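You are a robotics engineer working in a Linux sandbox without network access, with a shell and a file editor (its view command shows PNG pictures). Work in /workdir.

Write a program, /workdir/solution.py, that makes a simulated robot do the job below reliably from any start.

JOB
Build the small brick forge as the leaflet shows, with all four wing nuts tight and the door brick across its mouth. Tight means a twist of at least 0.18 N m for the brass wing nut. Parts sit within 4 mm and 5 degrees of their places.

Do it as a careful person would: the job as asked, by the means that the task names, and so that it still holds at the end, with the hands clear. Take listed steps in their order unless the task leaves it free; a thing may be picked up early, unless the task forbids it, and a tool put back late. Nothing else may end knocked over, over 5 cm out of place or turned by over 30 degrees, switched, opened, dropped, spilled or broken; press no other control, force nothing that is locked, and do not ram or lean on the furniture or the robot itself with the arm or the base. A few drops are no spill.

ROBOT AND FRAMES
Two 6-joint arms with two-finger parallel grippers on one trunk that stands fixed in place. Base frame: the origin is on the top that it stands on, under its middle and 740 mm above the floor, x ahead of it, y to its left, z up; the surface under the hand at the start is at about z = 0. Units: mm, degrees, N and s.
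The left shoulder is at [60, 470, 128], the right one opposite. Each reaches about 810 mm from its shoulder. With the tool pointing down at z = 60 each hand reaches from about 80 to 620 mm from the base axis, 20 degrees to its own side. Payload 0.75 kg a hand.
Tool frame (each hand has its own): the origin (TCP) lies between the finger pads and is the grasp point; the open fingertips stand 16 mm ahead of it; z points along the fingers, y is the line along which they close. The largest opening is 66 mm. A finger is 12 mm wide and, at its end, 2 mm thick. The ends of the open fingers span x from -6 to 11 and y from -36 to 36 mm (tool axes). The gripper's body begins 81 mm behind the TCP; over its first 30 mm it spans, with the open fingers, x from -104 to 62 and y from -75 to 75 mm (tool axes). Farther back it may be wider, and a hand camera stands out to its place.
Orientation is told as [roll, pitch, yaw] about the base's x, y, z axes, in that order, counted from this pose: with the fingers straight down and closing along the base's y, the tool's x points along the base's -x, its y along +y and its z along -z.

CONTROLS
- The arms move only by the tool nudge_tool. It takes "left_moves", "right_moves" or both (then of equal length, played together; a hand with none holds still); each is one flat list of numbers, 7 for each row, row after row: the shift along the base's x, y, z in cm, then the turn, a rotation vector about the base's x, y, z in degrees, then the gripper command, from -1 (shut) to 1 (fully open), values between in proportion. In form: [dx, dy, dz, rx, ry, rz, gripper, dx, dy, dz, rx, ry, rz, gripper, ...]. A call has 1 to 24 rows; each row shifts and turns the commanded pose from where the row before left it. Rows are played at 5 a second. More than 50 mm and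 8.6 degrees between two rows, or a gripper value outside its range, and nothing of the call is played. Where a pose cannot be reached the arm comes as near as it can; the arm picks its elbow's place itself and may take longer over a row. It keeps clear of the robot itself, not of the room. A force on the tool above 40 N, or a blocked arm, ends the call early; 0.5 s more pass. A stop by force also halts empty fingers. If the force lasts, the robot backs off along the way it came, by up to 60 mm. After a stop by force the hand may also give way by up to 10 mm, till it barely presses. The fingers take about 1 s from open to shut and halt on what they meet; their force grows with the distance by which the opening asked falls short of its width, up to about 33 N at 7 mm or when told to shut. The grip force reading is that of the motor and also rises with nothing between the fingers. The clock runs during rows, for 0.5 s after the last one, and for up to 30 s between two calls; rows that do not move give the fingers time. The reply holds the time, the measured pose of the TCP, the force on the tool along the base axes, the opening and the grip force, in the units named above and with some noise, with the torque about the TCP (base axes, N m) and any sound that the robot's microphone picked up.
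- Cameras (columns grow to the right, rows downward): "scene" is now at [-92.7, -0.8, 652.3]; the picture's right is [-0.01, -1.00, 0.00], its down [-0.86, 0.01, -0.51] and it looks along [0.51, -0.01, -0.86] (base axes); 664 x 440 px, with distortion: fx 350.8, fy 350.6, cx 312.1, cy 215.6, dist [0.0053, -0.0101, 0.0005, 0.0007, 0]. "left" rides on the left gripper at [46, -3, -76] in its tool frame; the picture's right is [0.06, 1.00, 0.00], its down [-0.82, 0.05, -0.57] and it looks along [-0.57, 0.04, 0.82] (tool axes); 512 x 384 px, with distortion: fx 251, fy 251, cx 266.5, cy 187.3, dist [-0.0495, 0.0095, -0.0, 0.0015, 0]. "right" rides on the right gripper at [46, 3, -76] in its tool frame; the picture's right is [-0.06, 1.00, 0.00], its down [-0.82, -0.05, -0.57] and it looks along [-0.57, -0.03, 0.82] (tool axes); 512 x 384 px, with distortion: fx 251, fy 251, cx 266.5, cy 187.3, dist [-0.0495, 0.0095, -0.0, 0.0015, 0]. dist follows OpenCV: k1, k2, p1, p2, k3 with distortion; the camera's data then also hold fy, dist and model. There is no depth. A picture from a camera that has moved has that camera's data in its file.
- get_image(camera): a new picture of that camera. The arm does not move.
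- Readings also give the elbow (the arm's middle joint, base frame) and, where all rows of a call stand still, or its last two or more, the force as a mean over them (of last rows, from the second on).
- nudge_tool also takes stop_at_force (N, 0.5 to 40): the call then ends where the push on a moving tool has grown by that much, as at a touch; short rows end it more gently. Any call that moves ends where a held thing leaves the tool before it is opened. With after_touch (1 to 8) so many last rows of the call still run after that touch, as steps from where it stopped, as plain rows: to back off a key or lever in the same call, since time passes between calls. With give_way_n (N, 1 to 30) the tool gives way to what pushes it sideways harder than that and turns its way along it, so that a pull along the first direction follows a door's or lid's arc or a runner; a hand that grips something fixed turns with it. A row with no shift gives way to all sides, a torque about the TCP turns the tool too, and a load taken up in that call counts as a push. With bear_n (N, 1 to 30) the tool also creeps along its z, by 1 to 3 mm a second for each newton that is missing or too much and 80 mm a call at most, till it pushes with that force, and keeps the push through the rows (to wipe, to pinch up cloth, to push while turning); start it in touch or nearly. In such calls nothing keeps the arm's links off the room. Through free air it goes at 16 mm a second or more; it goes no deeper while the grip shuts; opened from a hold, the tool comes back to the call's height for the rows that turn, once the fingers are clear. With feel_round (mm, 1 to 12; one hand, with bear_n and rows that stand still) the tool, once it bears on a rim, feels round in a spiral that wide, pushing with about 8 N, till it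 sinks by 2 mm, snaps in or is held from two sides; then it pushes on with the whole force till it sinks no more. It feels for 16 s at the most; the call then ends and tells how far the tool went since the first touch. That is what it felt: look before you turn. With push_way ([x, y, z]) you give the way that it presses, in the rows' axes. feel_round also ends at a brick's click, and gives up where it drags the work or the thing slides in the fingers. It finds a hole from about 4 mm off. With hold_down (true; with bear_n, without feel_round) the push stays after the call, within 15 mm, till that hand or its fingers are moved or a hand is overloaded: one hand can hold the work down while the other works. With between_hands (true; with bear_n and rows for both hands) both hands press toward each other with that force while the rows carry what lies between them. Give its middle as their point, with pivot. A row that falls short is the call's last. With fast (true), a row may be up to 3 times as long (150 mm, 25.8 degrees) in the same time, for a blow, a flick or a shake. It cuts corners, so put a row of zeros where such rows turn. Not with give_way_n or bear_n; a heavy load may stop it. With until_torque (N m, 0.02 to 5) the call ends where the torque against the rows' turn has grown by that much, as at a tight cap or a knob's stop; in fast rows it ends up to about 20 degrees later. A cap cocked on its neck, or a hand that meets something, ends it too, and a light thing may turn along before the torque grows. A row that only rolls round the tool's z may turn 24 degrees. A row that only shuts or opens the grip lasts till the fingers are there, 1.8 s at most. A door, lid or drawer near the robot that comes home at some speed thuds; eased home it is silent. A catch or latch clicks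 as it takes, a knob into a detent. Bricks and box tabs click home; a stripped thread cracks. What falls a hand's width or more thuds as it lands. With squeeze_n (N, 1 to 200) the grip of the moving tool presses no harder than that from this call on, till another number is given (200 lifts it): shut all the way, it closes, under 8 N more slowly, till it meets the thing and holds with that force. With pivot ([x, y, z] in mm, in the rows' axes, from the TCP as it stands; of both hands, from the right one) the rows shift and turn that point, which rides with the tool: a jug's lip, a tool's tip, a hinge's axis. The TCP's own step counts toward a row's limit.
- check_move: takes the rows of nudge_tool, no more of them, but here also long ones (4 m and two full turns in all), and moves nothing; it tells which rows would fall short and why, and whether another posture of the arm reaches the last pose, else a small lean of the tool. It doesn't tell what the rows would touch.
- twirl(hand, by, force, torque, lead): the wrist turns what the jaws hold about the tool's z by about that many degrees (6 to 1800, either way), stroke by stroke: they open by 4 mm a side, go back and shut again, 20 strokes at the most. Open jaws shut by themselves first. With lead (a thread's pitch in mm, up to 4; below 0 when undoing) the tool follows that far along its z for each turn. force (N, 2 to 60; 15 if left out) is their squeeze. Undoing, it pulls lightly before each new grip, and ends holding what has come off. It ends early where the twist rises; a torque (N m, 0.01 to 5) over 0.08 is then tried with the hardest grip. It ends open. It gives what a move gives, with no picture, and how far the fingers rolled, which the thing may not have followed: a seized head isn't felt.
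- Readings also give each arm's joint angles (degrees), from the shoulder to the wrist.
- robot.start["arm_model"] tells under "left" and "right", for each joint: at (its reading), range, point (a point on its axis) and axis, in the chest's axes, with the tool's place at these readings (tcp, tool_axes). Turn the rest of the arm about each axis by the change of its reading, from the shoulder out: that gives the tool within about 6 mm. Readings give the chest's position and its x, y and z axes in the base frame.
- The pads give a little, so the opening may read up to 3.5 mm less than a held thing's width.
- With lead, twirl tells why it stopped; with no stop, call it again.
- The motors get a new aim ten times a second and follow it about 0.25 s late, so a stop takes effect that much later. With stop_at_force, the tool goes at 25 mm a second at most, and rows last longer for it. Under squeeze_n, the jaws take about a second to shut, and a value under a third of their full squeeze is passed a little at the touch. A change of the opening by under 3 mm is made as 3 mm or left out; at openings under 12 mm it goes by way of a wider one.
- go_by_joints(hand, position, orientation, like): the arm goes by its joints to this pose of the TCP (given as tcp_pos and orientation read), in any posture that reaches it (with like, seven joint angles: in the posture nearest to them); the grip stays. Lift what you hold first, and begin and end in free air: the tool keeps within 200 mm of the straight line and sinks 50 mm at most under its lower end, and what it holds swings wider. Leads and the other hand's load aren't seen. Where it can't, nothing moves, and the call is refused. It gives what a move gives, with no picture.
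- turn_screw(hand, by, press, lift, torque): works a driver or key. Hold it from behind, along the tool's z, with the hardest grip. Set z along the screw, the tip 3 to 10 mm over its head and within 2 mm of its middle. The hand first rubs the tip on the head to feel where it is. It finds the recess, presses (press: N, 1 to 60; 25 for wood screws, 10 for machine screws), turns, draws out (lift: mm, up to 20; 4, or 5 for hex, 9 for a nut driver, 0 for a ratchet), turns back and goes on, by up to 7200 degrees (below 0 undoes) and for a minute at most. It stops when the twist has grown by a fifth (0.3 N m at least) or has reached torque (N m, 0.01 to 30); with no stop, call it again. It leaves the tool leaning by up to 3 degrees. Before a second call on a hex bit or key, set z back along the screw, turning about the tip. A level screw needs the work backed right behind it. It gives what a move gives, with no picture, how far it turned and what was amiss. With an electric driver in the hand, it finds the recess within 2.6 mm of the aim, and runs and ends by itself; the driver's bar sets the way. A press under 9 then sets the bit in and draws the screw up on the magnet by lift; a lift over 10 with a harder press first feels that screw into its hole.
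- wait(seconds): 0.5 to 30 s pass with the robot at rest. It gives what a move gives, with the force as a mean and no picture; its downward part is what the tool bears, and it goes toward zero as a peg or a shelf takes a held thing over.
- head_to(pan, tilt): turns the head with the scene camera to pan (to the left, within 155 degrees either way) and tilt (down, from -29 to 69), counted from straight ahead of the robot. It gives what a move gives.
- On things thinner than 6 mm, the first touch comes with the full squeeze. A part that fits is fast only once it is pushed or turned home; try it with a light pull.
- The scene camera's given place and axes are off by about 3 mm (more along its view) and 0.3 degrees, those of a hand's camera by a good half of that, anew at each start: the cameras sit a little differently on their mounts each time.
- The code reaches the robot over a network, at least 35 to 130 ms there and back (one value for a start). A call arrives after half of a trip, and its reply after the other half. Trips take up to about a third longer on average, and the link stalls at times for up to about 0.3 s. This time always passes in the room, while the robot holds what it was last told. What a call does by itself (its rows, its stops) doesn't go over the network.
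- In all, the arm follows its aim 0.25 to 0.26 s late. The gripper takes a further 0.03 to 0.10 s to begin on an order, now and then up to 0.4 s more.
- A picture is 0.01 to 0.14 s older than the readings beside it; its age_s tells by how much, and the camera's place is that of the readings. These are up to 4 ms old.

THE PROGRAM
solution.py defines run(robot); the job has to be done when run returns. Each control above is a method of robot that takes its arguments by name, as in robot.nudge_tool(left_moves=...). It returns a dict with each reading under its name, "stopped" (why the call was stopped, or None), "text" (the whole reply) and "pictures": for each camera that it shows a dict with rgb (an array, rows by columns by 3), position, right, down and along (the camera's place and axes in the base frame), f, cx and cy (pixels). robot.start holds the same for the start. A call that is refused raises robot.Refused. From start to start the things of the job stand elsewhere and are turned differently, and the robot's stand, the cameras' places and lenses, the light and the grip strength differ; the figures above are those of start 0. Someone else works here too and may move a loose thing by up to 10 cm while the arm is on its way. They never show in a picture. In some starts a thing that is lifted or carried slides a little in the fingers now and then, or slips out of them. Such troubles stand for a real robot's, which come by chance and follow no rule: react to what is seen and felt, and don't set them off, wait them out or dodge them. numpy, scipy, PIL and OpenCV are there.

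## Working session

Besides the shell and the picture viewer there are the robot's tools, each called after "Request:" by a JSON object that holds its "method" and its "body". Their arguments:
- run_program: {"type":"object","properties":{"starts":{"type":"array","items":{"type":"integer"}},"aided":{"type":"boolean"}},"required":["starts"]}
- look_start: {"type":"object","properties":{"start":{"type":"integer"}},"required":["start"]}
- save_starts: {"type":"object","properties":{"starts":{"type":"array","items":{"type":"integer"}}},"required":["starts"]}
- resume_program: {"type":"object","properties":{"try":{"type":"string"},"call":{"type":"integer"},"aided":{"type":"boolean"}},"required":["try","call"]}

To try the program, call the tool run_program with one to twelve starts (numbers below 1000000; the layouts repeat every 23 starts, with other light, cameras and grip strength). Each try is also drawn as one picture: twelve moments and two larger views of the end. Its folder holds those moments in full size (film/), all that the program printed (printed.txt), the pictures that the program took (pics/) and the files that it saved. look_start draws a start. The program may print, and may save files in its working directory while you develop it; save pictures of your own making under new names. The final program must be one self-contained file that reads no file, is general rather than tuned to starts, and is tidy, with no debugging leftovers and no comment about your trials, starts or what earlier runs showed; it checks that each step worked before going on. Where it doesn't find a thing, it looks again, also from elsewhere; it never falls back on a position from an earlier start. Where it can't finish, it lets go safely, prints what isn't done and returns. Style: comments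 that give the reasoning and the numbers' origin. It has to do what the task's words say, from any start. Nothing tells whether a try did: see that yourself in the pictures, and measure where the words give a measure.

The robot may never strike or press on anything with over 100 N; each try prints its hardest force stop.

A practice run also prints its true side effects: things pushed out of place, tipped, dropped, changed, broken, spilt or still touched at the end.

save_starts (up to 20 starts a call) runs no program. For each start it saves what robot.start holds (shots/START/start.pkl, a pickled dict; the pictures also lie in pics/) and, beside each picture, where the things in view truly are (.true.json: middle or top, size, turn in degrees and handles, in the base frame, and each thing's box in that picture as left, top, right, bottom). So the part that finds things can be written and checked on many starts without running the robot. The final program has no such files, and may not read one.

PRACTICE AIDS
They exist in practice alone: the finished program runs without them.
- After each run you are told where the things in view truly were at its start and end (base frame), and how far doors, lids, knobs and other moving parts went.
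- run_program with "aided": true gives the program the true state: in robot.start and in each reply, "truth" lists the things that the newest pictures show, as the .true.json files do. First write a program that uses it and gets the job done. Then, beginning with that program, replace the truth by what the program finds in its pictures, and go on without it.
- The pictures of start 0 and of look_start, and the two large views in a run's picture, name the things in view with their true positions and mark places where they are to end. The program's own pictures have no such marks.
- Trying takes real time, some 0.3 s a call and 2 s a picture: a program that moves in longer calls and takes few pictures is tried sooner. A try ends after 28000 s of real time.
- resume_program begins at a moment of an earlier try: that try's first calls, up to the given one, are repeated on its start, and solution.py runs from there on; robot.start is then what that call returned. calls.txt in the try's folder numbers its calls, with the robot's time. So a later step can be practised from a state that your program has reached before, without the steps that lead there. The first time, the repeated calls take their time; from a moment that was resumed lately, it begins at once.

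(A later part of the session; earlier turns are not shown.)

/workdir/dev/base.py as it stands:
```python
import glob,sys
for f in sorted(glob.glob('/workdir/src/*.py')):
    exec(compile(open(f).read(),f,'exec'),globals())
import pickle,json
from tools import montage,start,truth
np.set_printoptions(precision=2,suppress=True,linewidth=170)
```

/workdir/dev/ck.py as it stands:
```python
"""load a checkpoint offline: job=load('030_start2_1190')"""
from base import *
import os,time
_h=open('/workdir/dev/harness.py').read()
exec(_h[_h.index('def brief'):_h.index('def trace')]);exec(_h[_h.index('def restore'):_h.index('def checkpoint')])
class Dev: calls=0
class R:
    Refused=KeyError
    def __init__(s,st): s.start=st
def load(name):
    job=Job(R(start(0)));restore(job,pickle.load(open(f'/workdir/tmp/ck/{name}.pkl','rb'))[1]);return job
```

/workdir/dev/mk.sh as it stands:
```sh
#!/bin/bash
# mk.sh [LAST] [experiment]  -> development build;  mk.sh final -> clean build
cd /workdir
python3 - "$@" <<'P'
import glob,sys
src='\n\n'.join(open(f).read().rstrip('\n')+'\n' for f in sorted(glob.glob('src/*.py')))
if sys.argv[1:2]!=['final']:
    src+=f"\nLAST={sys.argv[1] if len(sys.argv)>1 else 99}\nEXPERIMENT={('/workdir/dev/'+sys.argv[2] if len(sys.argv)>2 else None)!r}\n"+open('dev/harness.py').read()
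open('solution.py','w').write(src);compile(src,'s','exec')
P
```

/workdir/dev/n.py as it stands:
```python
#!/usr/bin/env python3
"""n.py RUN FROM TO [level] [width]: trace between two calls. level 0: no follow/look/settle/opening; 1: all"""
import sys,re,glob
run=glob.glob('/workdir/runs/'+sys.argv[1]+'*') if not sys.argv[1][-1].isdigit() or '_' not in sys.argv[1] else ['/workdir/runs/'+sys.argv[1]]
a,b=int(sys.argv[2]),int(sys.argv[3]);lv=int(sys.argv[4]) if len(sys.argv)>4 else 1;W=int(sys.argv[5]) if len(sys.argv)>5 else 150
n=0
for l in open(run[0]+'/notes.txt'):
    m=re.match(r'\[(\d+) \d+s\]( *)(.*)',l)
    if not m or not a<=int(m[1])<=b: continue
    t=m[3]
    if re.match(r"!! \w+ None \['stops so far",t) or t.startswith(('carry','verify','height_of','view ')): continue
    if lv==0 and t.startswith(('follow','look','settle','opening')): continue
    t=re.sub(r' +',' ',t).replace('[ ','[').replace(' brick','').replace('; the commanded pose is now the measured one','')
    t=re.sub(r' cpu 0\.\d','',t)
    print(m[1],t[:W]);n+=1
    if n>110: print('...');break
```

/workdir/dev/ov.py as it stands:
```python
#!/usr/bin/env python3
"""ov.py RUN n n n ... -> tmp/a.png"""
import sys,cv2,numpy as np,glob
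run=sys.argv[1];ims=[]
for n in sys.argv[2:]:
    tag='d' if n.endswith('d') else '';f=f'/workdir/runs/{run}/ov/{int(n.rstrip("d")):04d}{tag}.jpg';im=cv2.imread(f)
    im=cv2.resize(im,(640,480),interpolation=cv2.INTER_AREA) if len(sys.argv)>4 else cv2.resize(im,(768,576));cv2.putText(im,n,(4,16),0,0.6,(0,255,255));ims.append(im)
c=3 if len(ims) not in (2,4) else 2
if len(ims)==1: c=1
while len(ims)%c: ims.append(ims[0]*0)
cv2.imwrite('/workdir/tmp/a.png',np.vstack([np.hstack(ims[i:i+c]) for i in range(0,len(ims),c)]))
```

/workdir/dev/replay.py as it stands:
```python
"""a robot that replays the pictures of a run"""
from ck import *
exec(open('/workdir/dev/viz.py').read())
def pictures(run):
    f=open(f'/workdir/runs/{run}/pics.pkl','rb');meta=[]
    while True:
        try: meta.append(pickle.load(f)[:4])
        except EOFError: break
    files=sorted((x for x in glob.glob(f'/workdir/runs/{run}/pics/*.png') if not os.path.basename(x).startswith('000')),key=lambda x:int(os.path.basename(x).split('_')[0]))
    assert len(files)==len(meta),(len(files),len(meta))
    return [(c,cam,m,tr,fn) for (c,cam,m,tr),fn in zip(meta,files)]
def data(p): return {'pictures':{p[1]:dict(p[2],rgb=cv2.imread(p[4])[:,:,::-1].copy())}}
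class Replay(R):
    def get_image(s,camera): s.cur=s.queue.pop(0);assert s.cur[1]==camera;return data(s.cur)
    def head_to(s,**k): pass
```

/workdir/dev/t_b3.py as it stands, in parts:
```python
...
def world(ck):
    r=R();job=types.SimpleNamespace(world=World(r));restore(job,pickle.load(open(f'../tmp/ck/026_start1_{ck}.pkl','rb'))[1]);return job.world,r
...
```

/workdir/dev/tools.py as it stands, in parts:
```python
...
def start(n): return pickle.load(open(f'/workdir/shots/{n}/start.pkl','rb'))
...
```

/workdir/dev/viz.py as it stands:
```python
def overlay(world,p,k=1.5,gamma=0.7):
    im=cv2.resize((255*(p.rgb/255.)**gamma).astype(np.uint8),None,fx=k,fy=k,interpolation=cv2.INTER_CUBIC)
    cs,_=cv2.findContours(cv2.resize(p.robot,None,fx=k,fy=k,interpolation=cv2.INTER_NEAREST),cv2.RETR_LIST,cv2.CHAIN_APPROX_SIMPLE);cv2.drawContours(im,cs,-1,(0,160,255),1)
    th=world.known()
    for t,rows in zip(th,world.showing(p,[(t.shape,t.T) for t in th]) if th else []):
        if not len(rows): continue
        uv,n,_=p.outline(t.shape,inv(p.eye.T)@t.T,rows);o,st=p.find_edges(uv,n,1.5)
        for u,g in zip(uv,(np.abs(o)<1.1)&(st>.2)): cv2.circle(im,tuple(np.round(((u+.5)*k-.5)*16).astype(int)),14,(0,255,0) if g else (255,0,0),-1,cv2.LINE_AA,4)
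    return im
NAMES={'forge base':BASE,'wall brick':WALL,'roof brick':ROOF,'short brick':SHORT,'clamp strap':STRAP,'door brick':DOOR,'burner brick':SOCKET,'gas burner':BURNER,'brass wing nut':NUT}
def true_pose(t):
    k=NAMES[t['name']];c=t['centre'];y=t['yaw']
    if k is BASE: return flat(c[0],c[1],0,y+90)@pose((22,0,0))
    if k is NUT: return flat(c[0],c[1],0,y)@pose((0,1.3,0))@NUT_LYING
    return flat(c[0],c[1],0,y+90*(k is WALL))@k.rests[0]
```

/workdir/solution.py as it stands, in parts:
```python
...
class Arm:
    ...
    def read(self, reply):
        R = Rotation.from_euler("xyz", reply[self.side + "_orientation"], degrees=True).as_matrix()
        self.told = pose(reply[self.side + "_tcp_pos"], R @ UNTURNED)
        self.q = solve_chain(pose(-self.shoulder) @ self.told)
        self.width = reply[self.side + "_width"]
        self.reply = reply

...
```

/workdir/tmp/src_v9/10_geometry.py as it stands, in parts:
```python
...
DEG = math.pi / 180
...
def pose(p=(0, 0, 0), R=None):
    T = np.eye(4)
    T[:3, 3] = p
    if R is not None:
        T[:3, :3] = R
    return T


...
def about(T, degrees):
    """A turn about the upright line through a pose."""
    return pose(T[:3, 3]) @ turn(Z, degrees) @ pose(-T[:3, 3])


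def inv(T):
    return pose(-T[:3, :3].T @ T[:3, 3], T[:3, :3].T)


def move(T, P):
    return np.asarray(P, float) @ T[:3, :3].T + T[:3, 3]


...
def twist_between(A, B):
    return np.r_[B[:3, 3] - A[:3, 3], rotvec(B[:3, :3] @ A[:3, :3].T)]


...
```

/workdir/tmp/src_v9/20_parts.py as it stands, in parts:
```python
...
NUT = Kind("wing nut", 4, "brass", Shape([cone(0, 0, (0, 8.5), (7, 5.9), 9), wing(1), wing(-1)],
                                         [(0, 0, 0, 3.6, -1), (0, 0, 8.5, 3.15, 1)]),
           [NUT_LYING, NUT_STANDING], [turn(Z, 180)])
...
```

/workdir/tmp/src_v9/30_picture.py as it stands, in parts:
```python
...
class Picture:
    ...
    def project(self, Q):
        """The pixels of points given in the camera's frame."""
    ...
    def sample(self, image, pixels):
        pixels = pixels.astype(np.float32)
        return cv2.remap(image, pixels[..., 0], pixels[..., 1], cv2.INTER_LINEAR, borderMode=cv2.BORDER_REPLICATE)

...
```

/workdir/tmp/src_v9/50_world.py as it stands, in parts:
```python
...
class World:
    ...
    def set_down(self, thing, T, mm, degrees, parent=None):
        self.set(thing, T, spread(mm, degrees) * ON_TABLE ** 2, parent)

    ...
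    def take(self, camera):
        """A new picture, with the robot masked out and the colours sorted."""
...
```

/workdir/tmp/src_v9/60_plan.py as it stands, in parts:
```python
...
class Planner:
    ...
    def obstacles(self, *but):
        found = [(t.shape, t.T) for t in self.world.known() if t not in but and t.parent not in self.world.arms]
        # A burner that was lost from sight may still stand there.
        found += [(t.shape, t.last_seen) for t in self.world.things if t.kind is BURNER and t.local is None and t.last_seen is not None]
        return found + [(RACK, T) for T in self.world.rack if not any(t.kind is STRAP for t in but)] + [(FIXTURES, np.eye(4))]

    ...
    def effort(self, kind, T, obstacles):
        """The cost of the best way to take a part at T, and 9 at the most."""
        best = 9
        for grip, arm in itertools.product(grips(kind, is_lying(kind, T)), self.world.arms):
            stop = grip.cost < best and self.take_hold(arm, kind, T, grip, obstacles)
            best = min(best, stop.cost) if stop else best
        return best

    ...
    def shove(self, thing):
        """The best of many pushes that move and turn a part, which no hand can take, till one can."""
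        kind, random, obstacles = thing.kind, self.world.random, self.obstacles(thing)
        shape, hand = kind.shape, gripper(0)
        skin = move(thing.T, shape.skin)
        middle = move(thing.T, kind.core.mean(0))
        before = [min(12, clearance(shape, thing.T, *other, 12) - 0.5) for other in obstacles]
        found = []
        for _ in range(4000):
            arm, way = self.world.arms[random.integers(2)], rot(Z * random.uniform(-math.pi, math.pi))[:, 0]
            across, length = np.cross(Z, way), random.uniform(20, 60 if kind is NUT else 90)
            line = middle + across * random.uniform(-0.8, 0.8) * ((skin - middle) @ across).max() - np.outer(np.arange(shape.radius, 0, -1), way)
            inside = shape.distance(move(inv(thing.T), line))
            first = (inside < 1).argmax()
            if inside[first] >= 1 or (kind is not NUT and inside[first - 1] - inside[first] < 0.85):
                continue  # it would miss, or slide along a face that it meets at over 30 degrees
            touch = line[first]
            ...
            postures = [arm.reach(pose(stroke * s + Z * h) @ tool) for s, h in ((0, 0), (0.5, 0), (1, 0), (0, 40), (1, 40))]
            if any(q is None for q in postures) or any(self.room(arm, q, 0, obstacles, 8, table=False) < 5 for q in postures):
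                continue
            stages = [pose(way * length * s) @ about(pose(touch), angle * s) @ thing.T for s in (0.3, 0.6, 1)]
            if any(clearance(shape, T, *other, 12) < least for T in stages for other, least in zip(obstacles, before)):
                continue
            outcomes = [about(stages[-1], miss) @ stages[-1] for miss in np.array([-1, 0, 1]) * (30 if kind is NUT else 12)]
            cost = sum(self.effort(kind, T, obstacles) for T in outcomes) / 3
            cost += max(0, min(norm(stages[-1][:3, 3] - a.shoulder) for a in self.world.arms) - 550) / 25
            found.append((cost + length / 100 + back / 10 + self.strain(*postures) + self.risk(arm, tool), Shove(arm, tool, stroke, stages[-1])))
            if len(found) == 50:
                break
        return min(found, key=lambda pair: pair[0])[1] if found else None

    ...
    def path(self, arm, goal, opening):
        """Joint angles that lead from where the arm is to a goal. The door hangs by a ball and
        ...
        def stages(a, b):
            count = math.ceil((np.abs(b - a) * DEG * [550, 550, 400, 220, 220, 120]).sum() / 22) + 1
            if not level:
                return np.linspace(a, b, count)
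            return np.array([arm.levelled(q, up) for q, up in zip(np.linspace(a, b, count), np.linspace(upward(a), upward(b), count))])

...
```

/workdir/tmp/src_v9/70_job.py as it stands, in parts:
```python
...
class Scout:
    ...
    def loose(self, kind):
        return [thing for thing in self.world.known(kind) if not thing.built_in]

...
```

```bash
cd /workdir; python3 dev/n.py 038_start205 1070 1096 2 330 | cut -c1-350; python3 dev/n.py 038_start198 255 290 2 200 | cut -c1-200
```

```text
1070 follow 1 6 contact lag [-0.2 -0.9 -4.3] at [330.4 -88.3 236.3] q3 55 F [-2.3, 2.5, -0.1] w 20.5
1071 follow 4 9 contact lag [-0.2 -0.3 -1.8] at [329.8 -87.6 192.6] q3 62 F [0.8, 0.1, 1.1] w 20.5
1072 follow 1 9.0 contact lag [0.3 -0.4 -4.3] at [329.8 -87.6 192.1] q3 62 F [2.3, -0.8, 0.7] w 20.5
1073 opening (47,) 46.7 0.0
1074 follow 4 14 lag [0.3 1.2 -6.2] at [329.1 -89.3 244.7] q3 54 F [1.8, -2.4, -4.7] w 46.7
1074 check_place left burner@[327.3 -93.3 107.8]/-114 <[0.8 0.3 108. ] y-120 t0>
1075 look left corr [-0. 0.2 -0.2] 0.0 wing n:0.63 burner:0.98 strap:0.90 roof b:0.54 strap:0.79 base:0.71 burner:0.56
1076 CHECKPOINT step 16 call 1076
1076 step 16
1077 look scene base:0.96 roof b:0.90 burner:0.89 strap:0.85 burner:0.76 wall b:0.92 wall b:0.45 door b:1.00 wall b:0.89 wall b:0.91 roof b:0.76 strap:0.92
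1077 route [5.5089557807235545,Stop(left <[649.4 180.1 74.3] y-45 t145> o39 d0),Goal(<[205.2 94.9 0. ] y119 t0> False),Stop(left <[206.6 99.9 74.4] y-106 t145> o26 d0)] cpu 7.3
1077 grasp door@[653.5 176.6 -0. ]/-180 Stop(left <[649.4 180.1 74.3] y-45 t145> o39 d0)
1078 follow 6 42 lag [1.2 -0.4 -14.4] at [648.2 180.5 138.7] q3 48 F [12.0, -4.8, 0.8] w 38.6
1079 look left corr [0. -0.1 0.5] 0.1 door b:0.98(0.5,0.1)
1080 follow 4 14 lag [0.2 -0.6 4.9] at [648.8 181.1 91.5] q3 51 F [2.7, 0.1, 3.0] w 38.6
1081 look left corr [-0. 0. 0.1] 0.0 door b:0.88
1082 follow 2 14 lag [0.1 0.4 -1. ] at [649.1 180.3 105.4] q3 49 F [-1.8, 0.6, -4.1] w 38.6
1082 settle [0.1 0.4 -1. -0.3 -0.3 0.3] -> [0.07 0.4 -1.02 -0.29 -0.35 0.29] 0 calls
1083 follow 3 10 contact lag [-0.6 0.9 2.4] at [649.8 179.8 73.9] q3 53 F [0.7, -0.1, 4.0] w 38.6
1083 settle [-0.6 0.9 0.4 0.1 -0.2 0.2] -> [-0.61 0.88 0.43 0.08 -0.17 0.16] 0 calls
1084 opening (0,) 19.2 33.0
1085 follow 3 14 lag [2.6 -1.7 15.8] at [647.3 181.6 85. ] q3 51 F [8.5, -3.2, -8.0] w 19.2
1086 look left corr [-0. 0. 0.1] 0.0 door b*:0.95(2.9,0.5)
1086 place Goal(<[205.2 94.9 0. ] y119 t0> False) Stop(left <[206.6 99.9 74.4] y-106 t145> o26 d0)
1087 !! nudge_tool stopped in row 9 (left hand): the force on the tool passed its limit at 40 N (the readings are from after the stop) ['stops so far: 1, the hardest at 40 N', 'stopped in row 9 (left hand): the force on the tool passed its limit at 40 N (the readings are from after the stop)'] [([-13.0, 5.6, -5.6], 43.5), ([0.1, -0.4
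1087 TROUBLE the left arm was stopped: stopped in row 9 (left hand): the force on the tool passed its limit at 40 N (the readings are from after the stop)
1087 recover
1089 route [3.752540314948309,Stop(left <[635.6 189.3 127.2] y-43 t150> o0 d0),Goal(<[161.1 123. 0. ] y-142 t0> False),Stop(left <[156.8 123.4 71.2] y-7 t145> o26 d0)] cpu 4.9
1089 place Goal(<[161.1 123. 0. ] y-142 t0> False) Stop(left <[156.8 123.4 71.2] y-7 t145> o26 d0)
1092 follow 37 30 lag [-1. 1.7 1.1] at [157.8 121.6 96.1] q3 118 F [-0.2, -0.1, 0.2] w 19.2
1093 look left corr [-0.6 -0.1 -0.1] 0.1 base:0.76 door b*:0.87
1094 follow 2 9 lag [-0.3 0.6 -1.6] at [157.3 122.8 75.1] q3 120 F [-0.7, -0.4, 0.1] w 19.2
1095 follow 1 9.0 contact lag [-0.2 0.5 -1.8] at [157.4 123. 72.3] q3 120 F [0.0, -0.8, -0.4] w 19.2
1096 opening (25.8,) 26.2 0.1
255 follow 2 10 lag [-1.2 0.8 2.6] at [419.3 51.4 173.8] q3 49 F [13.8, -14.6, 2.7] w 49.7
256 look left corr [-0.1 0.1 0. ] 0.0 base:0.92 door b:0.87 roof b:1.00 strap:0.94 strap:0.82 wall b:0.45 wall b:1.00 wall b:1.00 roof b*:1.00
259 settle [-0.8 0.6 2.8 -0.5 -0.4 0.1] -> [-0.04 0.37 -0.86 -0.01 -0.11 0.11] 3 calls
260 follow 1 6 contact lag [-0.9 0. -1. ] at [419.8 51.1 166.4] q3 50 F [-6.7, 8.2, -1.6] w 49.7
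261 follow 4 9 contact lag [-0.4 0.5 -24.4] at [418.8 51.4 152.8] q3 58 F [4.1, -1.4, 13.6] w 49.7
263 opening (np.float64(59.0),) 59.6 0.0
264 follow 4 14 lag [-1. 0.6 -3.2] at [419.9 50.7 201.4] q3 48 F [-10.1, 10.3, -5.7] w 59.6
264 check_place left roof@[419.5 29.7 118. ]/93 <[51. 0. 118.] y90 t0>
265 look left corr [0. 0.1 0.1] 0.0 roof b:0.99 base:0.78 door b:0.94 strap:0.80 strap:0.86 burner:0.78 wall b:0.37 wall b:0.86 wall b:1.00 roof b:0.01
267 follow 1 42 lag [-0.7 4. -0.7] at [417.6 41.9 198.3] q3 46 F [-3.1, 4.0, -0.3] w 65.5
268 look left corr [-0.1 0.4 -0.1] 0.2 base:0.56 wall b:0.52 door b:0.92 wall b:0.80 wall b:0.74 wall b:0.86 roof b:0.02
268 TROUBLE the roof sits 25.9 mm and 0.2 degrees off
268 recover
271 look scene base:0.97 burner:0.88 roof b:0.99 roof b:0.95 strap:0.88 strap:0.86 wall b:0.67 wall b:0.94 wall b:0.68 short :0.97 short :0.96 wall b:0.94
271 route [1.25,Stop(left <[421.5 12.7 151.2] y-88 t155> o66 d0),Goal(<[419.5 29.7 118. ] y93 t0> True),Stop(left <[420.2 13.1 125.3] y-87 t155> o59 d0)]
271 grasp roof@[420.8 29.3 143.9]/93 Stop(left <[421.5 12.7 151.2] y-88 t155> o66 d0)
272 follow 1 42 lag [-2.8 -2.2 3.7] at [424.3 14.9 197.5] q3 48 F [4.1, -4.3, 3.6] w 65.5
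273 look left corr [0.1 -0.1 -0.2] 0.0 wall b:0.86 base:0.84 door b:0.98 wall b:0.96 burner:0.94 wall b:0.86 roof b:1.00
274 follow 2 14 lag [0.2 -0.3 -1. ] at [421.1 13. 182.2] q3 52 F [13.8, -12.2, 4.3] w 65.5
274 settle [0.2 -0.3 -1. -0.1 -0.1 -0. ] -> [0.24 -0.35 -1.03 -0.14 -0.09 -0.01] 0 calls
275 follow 3 10 contact lag [0.4 0. 2.5] at [421. 12.7 150.7] q3 58 F [6.2, -5.6, 2.5] w 65.5
275 settle [0.4 -0. 0.5 -0.1 0. 0.2] -> [0.37 -0.01 0.52 -0.09 0.04 0.19] 0 calls
276 opening (0,) 49.7 22.8
277 follow 4 14 lag [0.2 -1.2 1.8] at [419.9 14.1 183.9] q3 51 F [-9.8, 10.5, -4.8] w 49.7
278 look left corr [0. -0.1 0. ] 0.0 wall b:0.81 base:0.82 door b:0.82 roof b*:0.97(0.4,0.7)
278 place Goal(<[419.5 29.7 118. ] y93 t0> True) Stop(left <[420.2 13.1 125.3] y-87 t155> o59 d0)
279 follow 1 30 lag [-0.2 0.2 1.6] at [420.6 12.4 187.2] q3 50 F [-11.0, 10.3, -7.0] w 49.7
280 look left corr [0.1 -0. 0. ] 0.0 wall b:0.79 base:0.88 door b:0.67 roof b*:1.00
280 thread_in left . 45.97342948376303
281 follow 2 10 lag [-0.3 0.1 3.1] at [420.4 12.8 171.6] q3 54 F [13.2, -13.1, 1.7] w 49.7
282 look left corr [0. -0.1 0. ] 0.0 wall b:0.81 base:0.90 door b:0.83 roof b*:0.95
283 settle [-0.2 0.2 3.2 -0.1 -0.2 0. ] -> [0.03 0.03 -0.22 0.04 -0.16 0.11] 1 calls
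284 follow 1 6 contact lag [0.1 -0.4 -0.3] at [420.5 12.8 164.1] q3 54 F [-10.6, 10.3, -5.5] w 49.7
285 follow 4 9 contact lag [0.7 0.2 -0.9] at [419.6 12.5 127.7] q3 61 F [5.2, -5.0, 0.1] w 49.7
286 follow 1 9.0 contact lag [-0.2 -0.5 -2. ] at [419.8 13. 125.8] q3 61 F [-8.7, 8.1, -2.9] w 49.7
287 opening (np.float64(59.0),) 59.6 0.0
288 follow 4 14 lag [-0.3 0.7 -0.6] at [419.8 12.2 171.5] q3 53 F [-7.1, 6.2, -3.8] w 59.6
288 check_place left roof@[419.5 29.7 118. ]/93 <[51. 0. 118.] y90 t0>
289 look left corr [-0.1 -0.1 -0.1] 0.0 wall b:0.83 base:0.89 wall b:0.96 door b:0.88 wall b:1.00 roof b:0.97(0.6,0.1)
290 CHECKPOINT step 7 call 290
290 step 7
```

```bash
cd /workdir; dev/mk.sh final; python3 - <<'P'
import ast,re,collections
s=open('solution.py').read();t=ast.parse(s)
defs=collections.Counter();loads=collections.Counter()
for n in ast.walk(t):
    if isinstance(n,(ast.FunctionDef,ast.ClassDef)): defs[n.name]+=1
    elif isinstance(n,ast.Name): (loads if isinstance(n.ctx,ast.Load) else defs)[n.id]+=1
    elif isinstance(n,ast.Attribute): (loads if isinstance(n.ctx,ast.Load) else defs)['.'+n.attr]+=1
    elif isinstance(n,ast.alias): defs[(n.asname or n.name)]+=1
print('unused',[d for d in defs if not loads[d] and not loads['.'+d.lstrip('.')] and not loads[d.lstrip('.')]])
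for f in ast.walk(t):
    if isinstance(f,ast.FunctionDef):
        names={n.id for n in ast.walk(f) if isinstance(n,ast.Name) and isinstance(n.ctx,ast.Load)}
        un=[a.arg for a in f.args.args if a.arg not in names and a.arg!='self']
        st={n.id for n in ast.walk(f) if isinstance(n,ast.Name) and isinstance(n.ctx,ast.Store)}-names-{'_'}
        if un or st: print(f.name,un,st)
L=s.split('\n');print(len(L),'lines; over 130:',[(i+1,len(l)) for i,l in enumerate(L) if len(l)>130])
P
grep -n "merit" solution.py | head -20; grep -nE "start|trial|run[s ]|earlier|debug" solution.py | grep -E '#|"""' | head -20
```

```text
unused ['run', 'ERRORS', '_']
take_hold ['kind'] set()
2475 lines; over 130: [(301, 138), (521, 131), (744, 136), (745, 137), (1134, 134), (1141, 145), (1312, 131), (1325, 137), (1342, 131), (1361, 136), (1407, 131), (1507, 134), (1575, 145), (1603, 145), (1669, 135), (1707, 132), (2325, 139)]
415:        merit = peak * np.minimum(middle, 1.0) * np.exp(-0.5 * (steps / (0.7 * reach)) ** 2)
416:        rows, best = np.arange(len(pixels)), merit.argmax(1)
806:        self.merit = 0.0  # how well it fitted when it was found
1118:        """Places where a thing of this kind may lie in this way, going by one of its colours, each with its merit."""
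1146:            found.append((self.merit(picture, kind, T, free), kind, T))
1149:    def merit(self, picture, kind, T, free, alone=True):
1168:        for merit, kind, T in sorted(options, key=lambda option: -option[0]):
1171:            if merit > least and missing and not taken:
1172:                missing[0].merit = merit
1234:                merits = [self.merit(picture, kind, T, 1 - picture.robot, False) for picture, *_ in placed]
1235:                best = max(best, (np.mean(sorted(merits)[-2:]), T), key=lambda pair: pair[0])
1830:        # The holder's wood differs little from the table's, so it needs less merit.
232:# The forge's frame lies on the table midway between the four rods; x runs from mouth to back.
977:        For a thing that lies alone, that colour counts against it where it runs on past the ends."""
```

```bash
cd /workdir; python3 dev/n.py 038_start199 915 975 1 200 | cut -c1-220 | grep -vE "look|follow|settle|opening"; python3 dev/n.py 038_start196 1145 1175 2 200 | cut -c1-200
```

```text
919 inspect wing nut@[74.7 -349.1 8.3]/64
921 found [('wing nut@[75.2 -349.7 8.3]/62', 0.8)] cpu 1.1
922 route None cpu 1.9
922 TROUBLE no way to bring the wing nut to its place
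922 recover
925 shove wing nut@[75.2 -349.7 8.3]/62 [right,<[58.7 -333.7 17.1] y-66 t135>,[33.72 -8.8 0. ],<[101.5 -356.7 8.3] y25 t112>]
934 inspect wing nut@[101.5 -356.7 8.3]/25
936 found [('wing nut@[99.3 -349.1 8.3]/80', 0.92)] cpu 1.1
937 shove wing nut@[99.3 -349.1 8.3]/80 [right,<[87.8 -338. 18.2] y-104 t148>,[32.14 -8.21 0. ],<[125.5 -355.5 8.3] y91 t112>]
945 inspect wing nut@[125.5 -355.5 8.3]/91
947 found [('wing nut@[121.1 -355.3 8.3]/68', 0.87)] cpu 1.0
948 shove wing nut@[121.1 -355.3 8.3]/68 [right,<[111.5 -341.1 17.8] y-134 t141>,[32.7 -17.12 0. ],<[148.2 -368.9 8.3] y89 t112>]
956 inspect wing nut@[148.2 -368.9 8.3]/89
958 found [('wing nut@[137.1 -369.8 8.3]/33', 0.85)] cpu 1.1
959 shove wing nut@[137.1 -369.8 8.3]/33 [right,<[168.2 -385.2 17.8] y-84 t142>,[-33.72 24.8 0. ],<[106. -352.4 8.3] y62 t112>]
960 !! nudge_tool None ["right hand out of reach, approached as far as the arm can: row 9 (row 9: the arm would meet the robot's body; short by 4.0 mm and 7.0 degrees)"] 
960 TROUBLE the right arm was stopped: out of reach
960 recover
964 shove wing nut@[137.1 -369.8 8.3]/33 [right,<[166.5 -383.9 18.6] y-146 t157>,[-20.86 16.3 0. ],<[119.7 -363.6 8.3] y71 t112>]
973 inspect wing nut@[119.7 -363.6 8.3]/71
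975 found [('wing nut@[130.4 -362.5 8.3]/32', 0.72)] cpu 1.2
1145 look left corr [0.1 0.1 -0.2] 0.0 door b*:0.80 base:0.64 strap:0.68 wall b:0.94 roof b:0.50 wall b:0.69
1148 settle [-0.1 -2.4 6.5 -0.8 -0.2 -0. ] -> [-0.01 0.04 -0.89 0.19 -0.29 -0.44] 3 calls
1149 follow 1 6 contact lag [-0.8 0.1 0.4] at [246.1 -135.6 110.8] q3 40 F [-2.2, 17.0, -4.2] w 19.2
1150 follow 1 9 contact lag [-0.8 1.5 2.2] at [245.8 -137.4 110. ] q3 41 F [3.3, -22.8, -0.1] w 19.2
1151 look left corr [0. -0.1 -0. ] 0.0 door b*:0.76 base:0.68 strap:0.45 wall b:0.71 wall b:0.95 roof b:0.80
1154 settle [-0.8 1.6 2.3 -0. 0.5 -0.2] -> [0.32 1.56 -10.24 0.07 0.12 -0.16] 3 calls
1154 TROUBLE the door does not go down
1154 recover
1156 follow 3 14 lag [0.7 0.3 10.2] at [244. -137.8 138.4] q3 31 F [1.8, -10.6, -0.5] w 19.2
1157 route [2.892973151637074,Stop(left <[244. -137.8 138.4] y156 t146> o0 d0),Goal(<[249.4 -137.8 38. ] y96 t0> True),Stop(left <[245. -135.9 110.2] y156 t145> o26 d0)] cpu 1.7
1157 place Goal(<[249.4 -137.8 38. ] y96 t0> True) Stop(left <[245. -135.9 110.2] y156 t145> o26 d0)
1158 follow 2 30 lag [3.9 0. 3.4] at [223.2 -137.6 136.8] q3 37 F [2.3, -25.4, -2.9] w 19.2
1159 look left corr [0.1 -0.1 -0. ] 0.0 door b*:0.81 base:0.98 roof b:0.59 burner:0.93 wing n:0.92 strap:0.57 wall b:1.00
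1159 thread_in left . 8.016410385438462
1160 follow 3 10 lag [-2.3 -1.9 3.7] at [247.4 -134. 118.5] q3 41 F [2.8, -24.5, -2.5] w 19.2
1161 look left corr [0.3 0.2 -0.1] 0.0 door b*:0.79 base:0.87 roof b:0.52 strap:0.65 wall b:1.00
1163 settle [-2.3 -2.5 3.8 -0.3 -0.3 -0.5] -> [-0.01 0.58 -0.52 0.09 -0.23 0.17] 2 calls
1164 follow 1 6 contact lag [-0.3 0.4 -1.4] at [245.5 -136.6 112.6] q3 40 F [-2.7, 16.8, -4.7] w 19.2
1165 follow 1 9 contact lag [-0.3 2.2 -0.7] at [245.3 -138.1 112.9] q3 40 F [3.3, -21.0, -2.0] w 19.2
1166 look left corr [-0.1 0.1 -0. ] 0.0 door b*:0.77 base:0.89 strap:0.71 wall b:1.00 wall b:0.76 roof b:0.38
1169 settle [-0.2 2.1 -0.7 -0.1 0.1 0.3] -> [-0.37 -0.2 2.14 -0.52 0.29 -0.33] 3 calls
1170 follow 1 9.0 contact lag [-0.1 1.2 -0.8] at [245.5 -136.8 110. ] q3 39 F [-3.9, 17.2, -1.9] w 19.2
1171 opening (25.8,) 26.2 0.0
1172 follow 4 14 lag [-0.5 1.7 -2.9] at [246. -138.6 152.1] q3 26 F [-0.5, 2.4, -0.3] w 26.2
1172 check_place left door@[249.4 -137.8 38. ]/96 <[-95. 0. 38.] y90 t0>
1173 look left corr [-0. -0.1 0.2] 0.0 roof b:0.67 strap:0.60 burner:0.97 wing n:0.67 base:1.00 wall b:0.67 wing n:0.92 door b:0.87(1.2,0.4)
1173 finish
1175 follow 8 42 lag [-0.5 0.3 -7.1] at [230.5 539.7 277.1] q3 110 F [4.7, 1.6, 3.5] w 26.2
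1175 END [('base@[343.9 -128.6 -0. ]/6', False), ('leaflet@[557.2 -90.9 -0. ]/1', False), ('holder@[423.6 318. 0. ]/4', False), ('wall@[338.3 -69.2 86.1]/6', True), ('wall@[350. -187.1 54.1]/6', True)
```

```bash
cd /workdir; python3 dev/n.py 038_start199 880 1050 1 200 | cut -c1-220 | grep -vE "look|follow|settle|opening|roll|height|!!"; ls tmp/ck | grep 038_start199; grep -l "shove" runs/03[3-8]*/notes.txt | while read f; do echo $f $(grep -c " shove " $f) $(grep " shove " $f | head -1 | cut -c1-70); done
```

```text
895 tighten right wing nut@[288.4 -34.1 140. ]/23 [[-0.45 -0.89 0. ]
908 CHECKPOINT step 13 call 908
908 step 13
909 shove wing nut@[55.3 -349.7 8.3]/88 [right,<[43.8 -336.2 17.4] y-82 t138>,[26.9 1.44 0. ],<[74.7 -349.1 8.3] y64 t112>]
919 inspect wing nut@[74.7 -349.1 8.3]/64
921 found [('wing nut@[75.2 -349.7 8.3]/62', 0.8)] cpu 1.1
922 route None cpu 1.9
922 TROUBLE no way to bring the wing nut to its place
922 recover
925 shove wing nut@[75.2 -349.7 8.3]/62 [right,<[58.7 -333.7 17.1] y-66 t135>,[33.72 -8.8 0. ],<[101.5 -356.7 8.3] y25 t112>]
934 inspect wing nut@[101.5 -356.7 8.3]/25
936 found [('wing nut@[99.3 -349.1 8.3]/80', 0.92)] cpu 1.1
937 shove wing nut@[99.3 -349.1 8.3]/80 [right,<[87.8 -338. 18.2] y-104 t148>,[32.14 -8.21 0. ],<[125.5 -355.5 8.3] y91 t112>]
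945 inspect wing nut@[125.5 -355.5 8.3]/91
947 found [('wing nut@[121.1 -355.3 8.3]/68', 0.87)] cpu 1.0
948 shove wing nut@[121.1 -355.3 8.3]/68 [right,<[111.5 -341.1 17.8] y-134 t141>,[32.7 -17.12 0. ],<[148.2 -368.9 8.3] y89 t112>]
956 inspect wing nut@[148.2 -368.9 8.3]/89
958 found [('wing nut@[137.1 -369.8 8.3]/33', 0.85)] cpu 1.1
959 shove wing nut@[137.1 -369.8 8.3]/33 [right,<[168.2 -385.2 17.8] y-84 t142>,[-33.72 24.8 0. ],<[106. -352.4 8.3] y62 t112>]
960 TROUBLE the right arm was stopped: out of reach
960 recover
964 shove wing nut@[137.1 -369.8 8.3]/33 [right,<[166.5 -383.9 18.6] y-146 t157>,[-20.86 16.3 0. ],<[119.7 -363.6 8.3] y71 t112>]
...
038_start199_102.pkl
038_start199_1132.pkl
038_start199_1162.pkl
038_start199_1221.pkl
038_start199_203.pkl
038_start199_22.pkl
038_start199_234.pkl
038_start199_281.pkl
038_start199_327.pkl
038_start199_356.pkl
038_start199_379.pkl
038_start199_405.pkl
038_start199_446.pkl
038_start199_51.pkl
038_start199_629.pkl
038_start199_768.pkl
038_start199_908.pkl
runs/035_start153/notes.txt 5 [710 1263s] shove wing nut@[ 58.4 -344.9 8.3]/87 [right,<[ 46.2
runs/036_start182/notes.txt 1 [754 1286s] shove wing nut@[ 623.2 -338.7 8.3]/-87 [right,<[ 636.
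runs/037_start194/notes.txt 1 [800 1395s] shove wing nut@[ 659.2 -247.9 8.3]/26 [right,<[ 695.2
runs/038_start199/notes.txt 8 [909 1566s] shove wing nut@[ 55.3 -349.7 8.3]/88 [right,<[ 43.8
runs/038_start205/notes.txt 2 [796 1362s] shove wing nut@[ 616.9 -343. 8.3]/-88 [right,<[ 630.
```

```bash
cd /workdir; python3 dev/n.py 038_start199 964 1060 1 200 | cut -c1-220 | grep -vE "look|follow|settle|opening|roll|height|!!"; grep -E " shove |TROUBLE| route |found" runs/035_start153/notes.txt | sed -n '/shove/,$p' | head -24 | cut -c1-190; python3 dev/ov.py 038_start199 921 936 947 958 975 986
```

```text
964 shove wing nut@[137.1 -369.8 8.3]/33 [right,<[166.5 -383.9 18.6] y-146 t157>,[-20.86 16.3 0. ],<[119.7 -363.6 8.3] y71 t112>]
973 inspect wing nut@[119.7 -363.6 8.3]/71
975 found [('wing nut@[130.4 -362.5 8.3]/32', 0.72)] cpu 1.2
976 shove wing nut@[130.4 -362.5 8.3]/32 [right,<[117.6 -352.2 18.5] y-125 t155>,[51.62 -33.79 0. ],<[175.7 -390.4 8.3] y57 t112>]
985 inspect wing nut@[175.7 -390.4 8.3]/57
987 found [('wing nut@[172. -389.1 8.3]/49', 0.88)] cpu 1.0
988 shove wing nut@[172. -389.1 8.3]/49 [right,<[159.5 -381.2 18.6] y-119 t158>,[43.64 -20.94 0. ],<[208.6 -405.6 8.3] y76 t112>]
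998 inspect wing nut@[208.6 -405.6 8.3]/76
1000 found [('wing nut@[206.1 -406.9 8.3]/54', 0.92)] cpu 1.0
1001 route [4.770398931567158,Stop(right <[220.9 -417.6 16.6] y144 t142> o53 d0),Goal(<[465.7 -411.4 3.2] y123 t20> False),Stop(right <[458.1 -416.2 21.1] y-147 t126> o42 d0)] cpu 8.9
1001 grasp wing nut@[206.1 -406.9 8.3]/54 Stop(right <[220.9 -417.6 16.6] y144 t142> o53 d0)
1011 place Goal(<[465.7 -411.4 3.2] y123 t20> False) Stop(right <[458.1 -416.2 21.1] y-147 t126> o42 d0)
1018 inspect wing nut@[465.7 -411.4 3.2]/123
1020 found [('wing nut@[464.8 -411.9 -0. ]/-56', 0.93)] cpu 1.1
1021 route [0.0,Stop(right <[464.8 -411.9 24. ] y-146 t180> o53 d0),Goal(<[283.9 -151.9 139. ] y-2 t0> True),Stop(right <[283.9 -151.9 163. ] y-92 t180> o42 d0)] cpu 1.4
1021 grasp wing nut@[464.8 -411.9 -0. ]/-56 Stop(right <[464.8 -411.9 24. ] y-146 t180> o53 d0)
1031 place Goal(<[283.9 -151.9 139. ] y-2 t0> True) Stop(right <[283.9 -151.9 163. ] y-92 t180> o42 d0)
1033 start_thread right . 8.960899186422694
1044 screw_down wing nut@[283.9 -151.9 147. ]/-47
1046 run_down right wing nut@[283.6 -152.2 146.4]/-46 [[-0.56 -0.83 0. ]
...
[710 1263s]   shove wing nut@[  58.4 -344.9    8.3]/87 [right,<[  46.2 -332.6   17.2] y-99 t136>,[32.89 -5.93  0.  ],<[  85.  -349.1    8.3] y105 t112>]
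[712 1280s]       TROUBLE the wing nut is not where it was
[726 1301s]     found [('wing nut@[  58.7 -344.8    8.3]/87', 0.86)] cpu 0.8
[727 1301s]   shove wing nut@[  58.7 -344.8    8.3]/87 [right,<[  86.3 -339.    17.7] y-111 t141>,[-64.26  13.62   0.  ],<[   0.3 -333.1    8.3] y92 t112>]
[729 1315s]       TROUBLE the wing nut is not where it was
[743 1336s]     found [('wing nut@[  58.7 -344.8    8.3]/86', 0.85)] cpu 0.7
[744 1336s]   shove wing nut@[  58.7 -344.8    8.3]/86 [right,<[  87.9 -340.5   18.2] y-98 t147>,[-59.79  11.4    0.  ],<[   4.9 -334.2    8.3] y84 t112>]
[746 1345s]       TROUBLE the wing nut is not where it was
[760 1366s]     found [('wing nut@[  58.8 -344.9    8.3]/87', 0.84)] cpu 0.7
[761 1366s]   shove wing nut@[  58.8 -344.9    8.3]/87 [right,<[  46.9 -335.4   17.9] y-78 t143>,[34.34  3.39  0.  ],<[  86.7 -342.7    8.3] y68 t112>]
[763 1380s]       TROUBLE the wing nut is not where it was
[777 1402s]     found [('wing nut@[  58.9 -344.8    8.3]/86', 0.85)] cpu 0.7
[778 1402s]   shove wing nut@[  58.9 -344.8    8.3]/86 [right,<[  42.  -340.4   18.3] y-68 t149>,[58.06 14.09  0.  ],<[ 111.  -333.5    8.3] y49 t112>]
[790 1434s]     found [('wing nut@[ 106.4 -332.4    8.3]/99', 0.91)] cpu 0.8
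[791 1434s]   route [9.736044203962116,Stop(right <[ 122.1 -329.9   17.3] y-171 t155> o53 d0),Goal(<[ 143.3 -307.8    9.3] y-118 t112> False),Stop(right <[ 129.3 -300.4   18.3] y-28 t155> o4
[794 1461s]       TROUBLE the right arm was stopped: out of reach
[797 1463s]   route [10.264135482396522,Stop(right <[ 122.  -330.    17.3] y9 t155> o53 d0),Goal(<[  94.5 -296.3    9.3] y74 t112> False),Stop(right <[ 109.7 -300.7   18.3] y-16 t155> o42 d0
[801 1492s]       TROUBLE the right arm was stopped: out of reach
[804 1494s]   route [10.705595135787473,Stop(right <[ 124.7 -329.1   16. ] y9 t136> o53 d0),Goal(<[ 184.8 -299.2    3.2] y49 t20> False),Stop(right <[ 178.5 -293.7   22.2] y-41 t132> o42 d3)
[823 1542s]     found [('wing nut@[ 183.6 -300.6    0. ]/-131', 0.93)] cpu 0.7
[824 1542s]   route [0.0,Stop(right <[ 183.6 -300.6   24. ] y-41 t180> o53 d0),Goal(<[ 286.9 -146.7  139.1] y58 t0> True),Stop(right <[ 287.  -146.7  163.1] y148 t180> o42 d0)] cpu 0.8
[913 1715s]   route [0.0,Stop(right <[ 361.  -318.5   53. ] y155 t180> o66 d0),Goal(<[340.1 -89.6 130. ] y88 t0> True),Stop(right <[340.1 -89.6 155. ] y88 t180> o57 d0)] cpu 0.4
[938 1753s]   route [0.0,Stop(left <[633.2 291.8  83.8] y-83 t120> o58 d0),Goal(<[341.  -89.8 108. ] y148 t0> True),Stop(left <[343.5 -81.9 191.8] y-107 t120> o47 d0)] cpu 0.6
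[993 1828s]   route [1.1,Stop(left <[473.9 137.5  75.3] y-121 t160> o39 d0),Goal(<[245.1 -86.1  38.1] y-92 t0> True),Stop(left <[242.2 -85.2 113.5] y-17 t160> o26 d0)] cpu 1.3[ WARN:0@0.059] global loadsave.cpp:275 findDecoder imread_('/workdir/runs/038_start199/ov/0986.jpg'): can't open/read file: check file path/integrity
Traceback (most recent call last):
  File "/workdir/dev/ov.py", line 7, in <module>
    im=cv2.resize(im,(640,480),interpolation=cv2.INTER_AREA) if len(sys.argv)>4 else cv2.resize(im,(768,576));cv2.putText(im,n,(4,16),0,0.6,(0,255,255));ims.append(im)
       ~~~~~~~~~~^^^^^^^^^^^^^^^^^^^^^^^^^^^^^^^^^^^^^^^^^^^
cv2.error: OpenCV(4.12.0) /io/opencv/modules/imgproc/src/resize.cpp:4208: error: (-215:Assertion failed) !ssize.empty() in function 'resize'
```

```bash
cd /workdir/dev; cat > t_sh.py <<'P'
from ck import *
job=load('038_start199_908');w=job.world;pl=job.plan
nut=job.loose(NUT)[0];T0=nut.T.copy();rng=np.random.default_rng(1)
for seed in range(int(sys.argv[1])):
    w.random=np.random.default_rng(seed);w.set_down(nut,T0,1,1);log=[];t0=time.time()
    for i in range(14):
        e=pl.effort(NUT,nut.T,pl.obstacles(nut))
        if e<=7: break
        p=pl.shove(nut)
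        if not p: log.append('none');continue
        d=(p.outcome[:3,3]-nut.T[:3,3])*0.88+np.r_[rng.normal(size=2)*3,0]
        T=pose(d)@about(nut.T,twist_between(nut.T,p.outcome)[5]/DEG*0.5+rng.normal()*25)@nut.T
        w.set_down(nut,T,1,1);log.append(tuple(T[:2,3].round().astype(int).tolist()))
    print(seed,len(log),log,round(e,1),round(time.time()-t0),flush=True)
P
timeout 500 python3 t_sh.py 4
```

```text
0 4 ['none', (78, -344), (93, -336), (130, -338)] 4.7 47
1 5 ['none', 'none', (87, -350), (136, -354), (171, -369)] 2.3 50
2 4 [(70, -347), (83, -340), (114, -339), (83, -297)] 1.4 52
3 6 ['none', 'none', (92, -353), (148, -365), (113, -337), (146, -344)] 5.3 68
```

```bash
cd /workdir; grep -h "meet the robot" runs/03[3-8]*/notes.txt | wc -l; grep -c "meet the robot" runs/03[3-8]*/notes.txt | grep -v ":0"; grep -h "out of reach, app" runs/03[5-8]*/notes.txt | grep -oE "row [0-9]+: [^;)]*" | sed -E 's/row [0-9]+: //' | sort | uniq -c
```

```text
17
runs/035_start142/notes.txt:1
runs/035_start153/notes.txt:2
runs/035_start160/notes.txt:1
runs/036_start170/notes.txt:1
runs/036_start175/notes.txt:1
runs/037_start193/notes.txt:1
runs/037_start194/notes.txt:1
runs/038_start196/notes.txt:1
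runs/038_start198/notes.txt:6
runs/038_start199/notes.txt:1
runs/038_start206/notes.txt:1
     17 the arm would meet the robot's body
```

```bash
cd /workdir; python3 - <<'P'
import sys;sys.path.insert(0,'dev');from ed import sub
sub('60_plan.py','''            cost += max(0, min(norm(stages[-1][:3, 3] - a.shoulder) for a in self.world.arms) - 550) / 25
''','''            # Where one push is not enough, it should lead towards where the arms work well: 190 to 535 mm from a shoulder's axis.
            out = min(norm(stages[-1][:2, 3] - a.shoulder[:2]) for a in self.world.arms)
            cost += max(0, (out - 535) / 25, (190 - out) / 15)
''')
sub('60_plan.py','for _ in range(4000):','for _ in range(8000):')
P
cd dev; timeout 570 python3 t_sh.py 7
```

```text
0 3 [(78, -344), (61, -345), (102, -343)] 4.5 43
1 8 ['none', (74, -350), (47, -351), (28, -355), 'none', (12, -363), (31, -345), (74, -338)] 6.1 76
2 5 [(71, -345), (95, -347), (111, -354), (160, -373), (141, -332)] 3.8 56
3 8 ['none', (86, -353), 'none', 'none', (106, -356), (89, -349), (133, -362), (173, -385)] 3.5 58
4 3 [(96, -354), (139, -365), (183, -381)] 6.9 30
5 5 [(69, -342), (96, -344), (123, -347), (161, -367), (198, -392)] 5.5 111
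6 14 [(42, -356), 'none', 'none', 'none', 'none', 'none', 'none', 'none', 'none', 'none', 'none', 'none', 'none', 'none'] 9 120
```

```bash
cd /workdir/dev; cat > t_foot.py <<'P'
from replay import *
job=load('038_start199_908');w=job.world;r=Replay(start(0));w.robot=r
ps=[p for p in pictures('038_start199') if p[1]=='scene' and p[0]<25]
ims=[]
for p in ps[:2]:
    r.queue=[p];pic=w.take('scene')
    for z in (20,):
        side=1 if pic.told[1,2]>0 else -1
        xs,ys=np.meshgrid(np.arange(-120,240,0.5),np.arange(-180,180,0.5))
        P=np.dstack([xs,side*470-ys,0*xs+z]).reshape(-1,3)
        px=pic.project(move(inv(pic.eye.T),P)).reshape(*xs.shape,2)
        im=pic.sample(pic.rgb,px);im=np.clip((im/255.)**0.6*255,0,255).astype(np.uint8).copy()
        cv2.circle(im,(360,360),224,(0,255,0),1)
        ims.append(im)
cv2.imwrite('/workdir/tmp/a.png',np.hstack(ims)[:,:,::-1])
P
python3 t_foot.py; cd ..; cp tmp/a.png tmp/b.png; python3 dev/ov.py 038_start199 921 936 947 958
```

```text
(no output)
```

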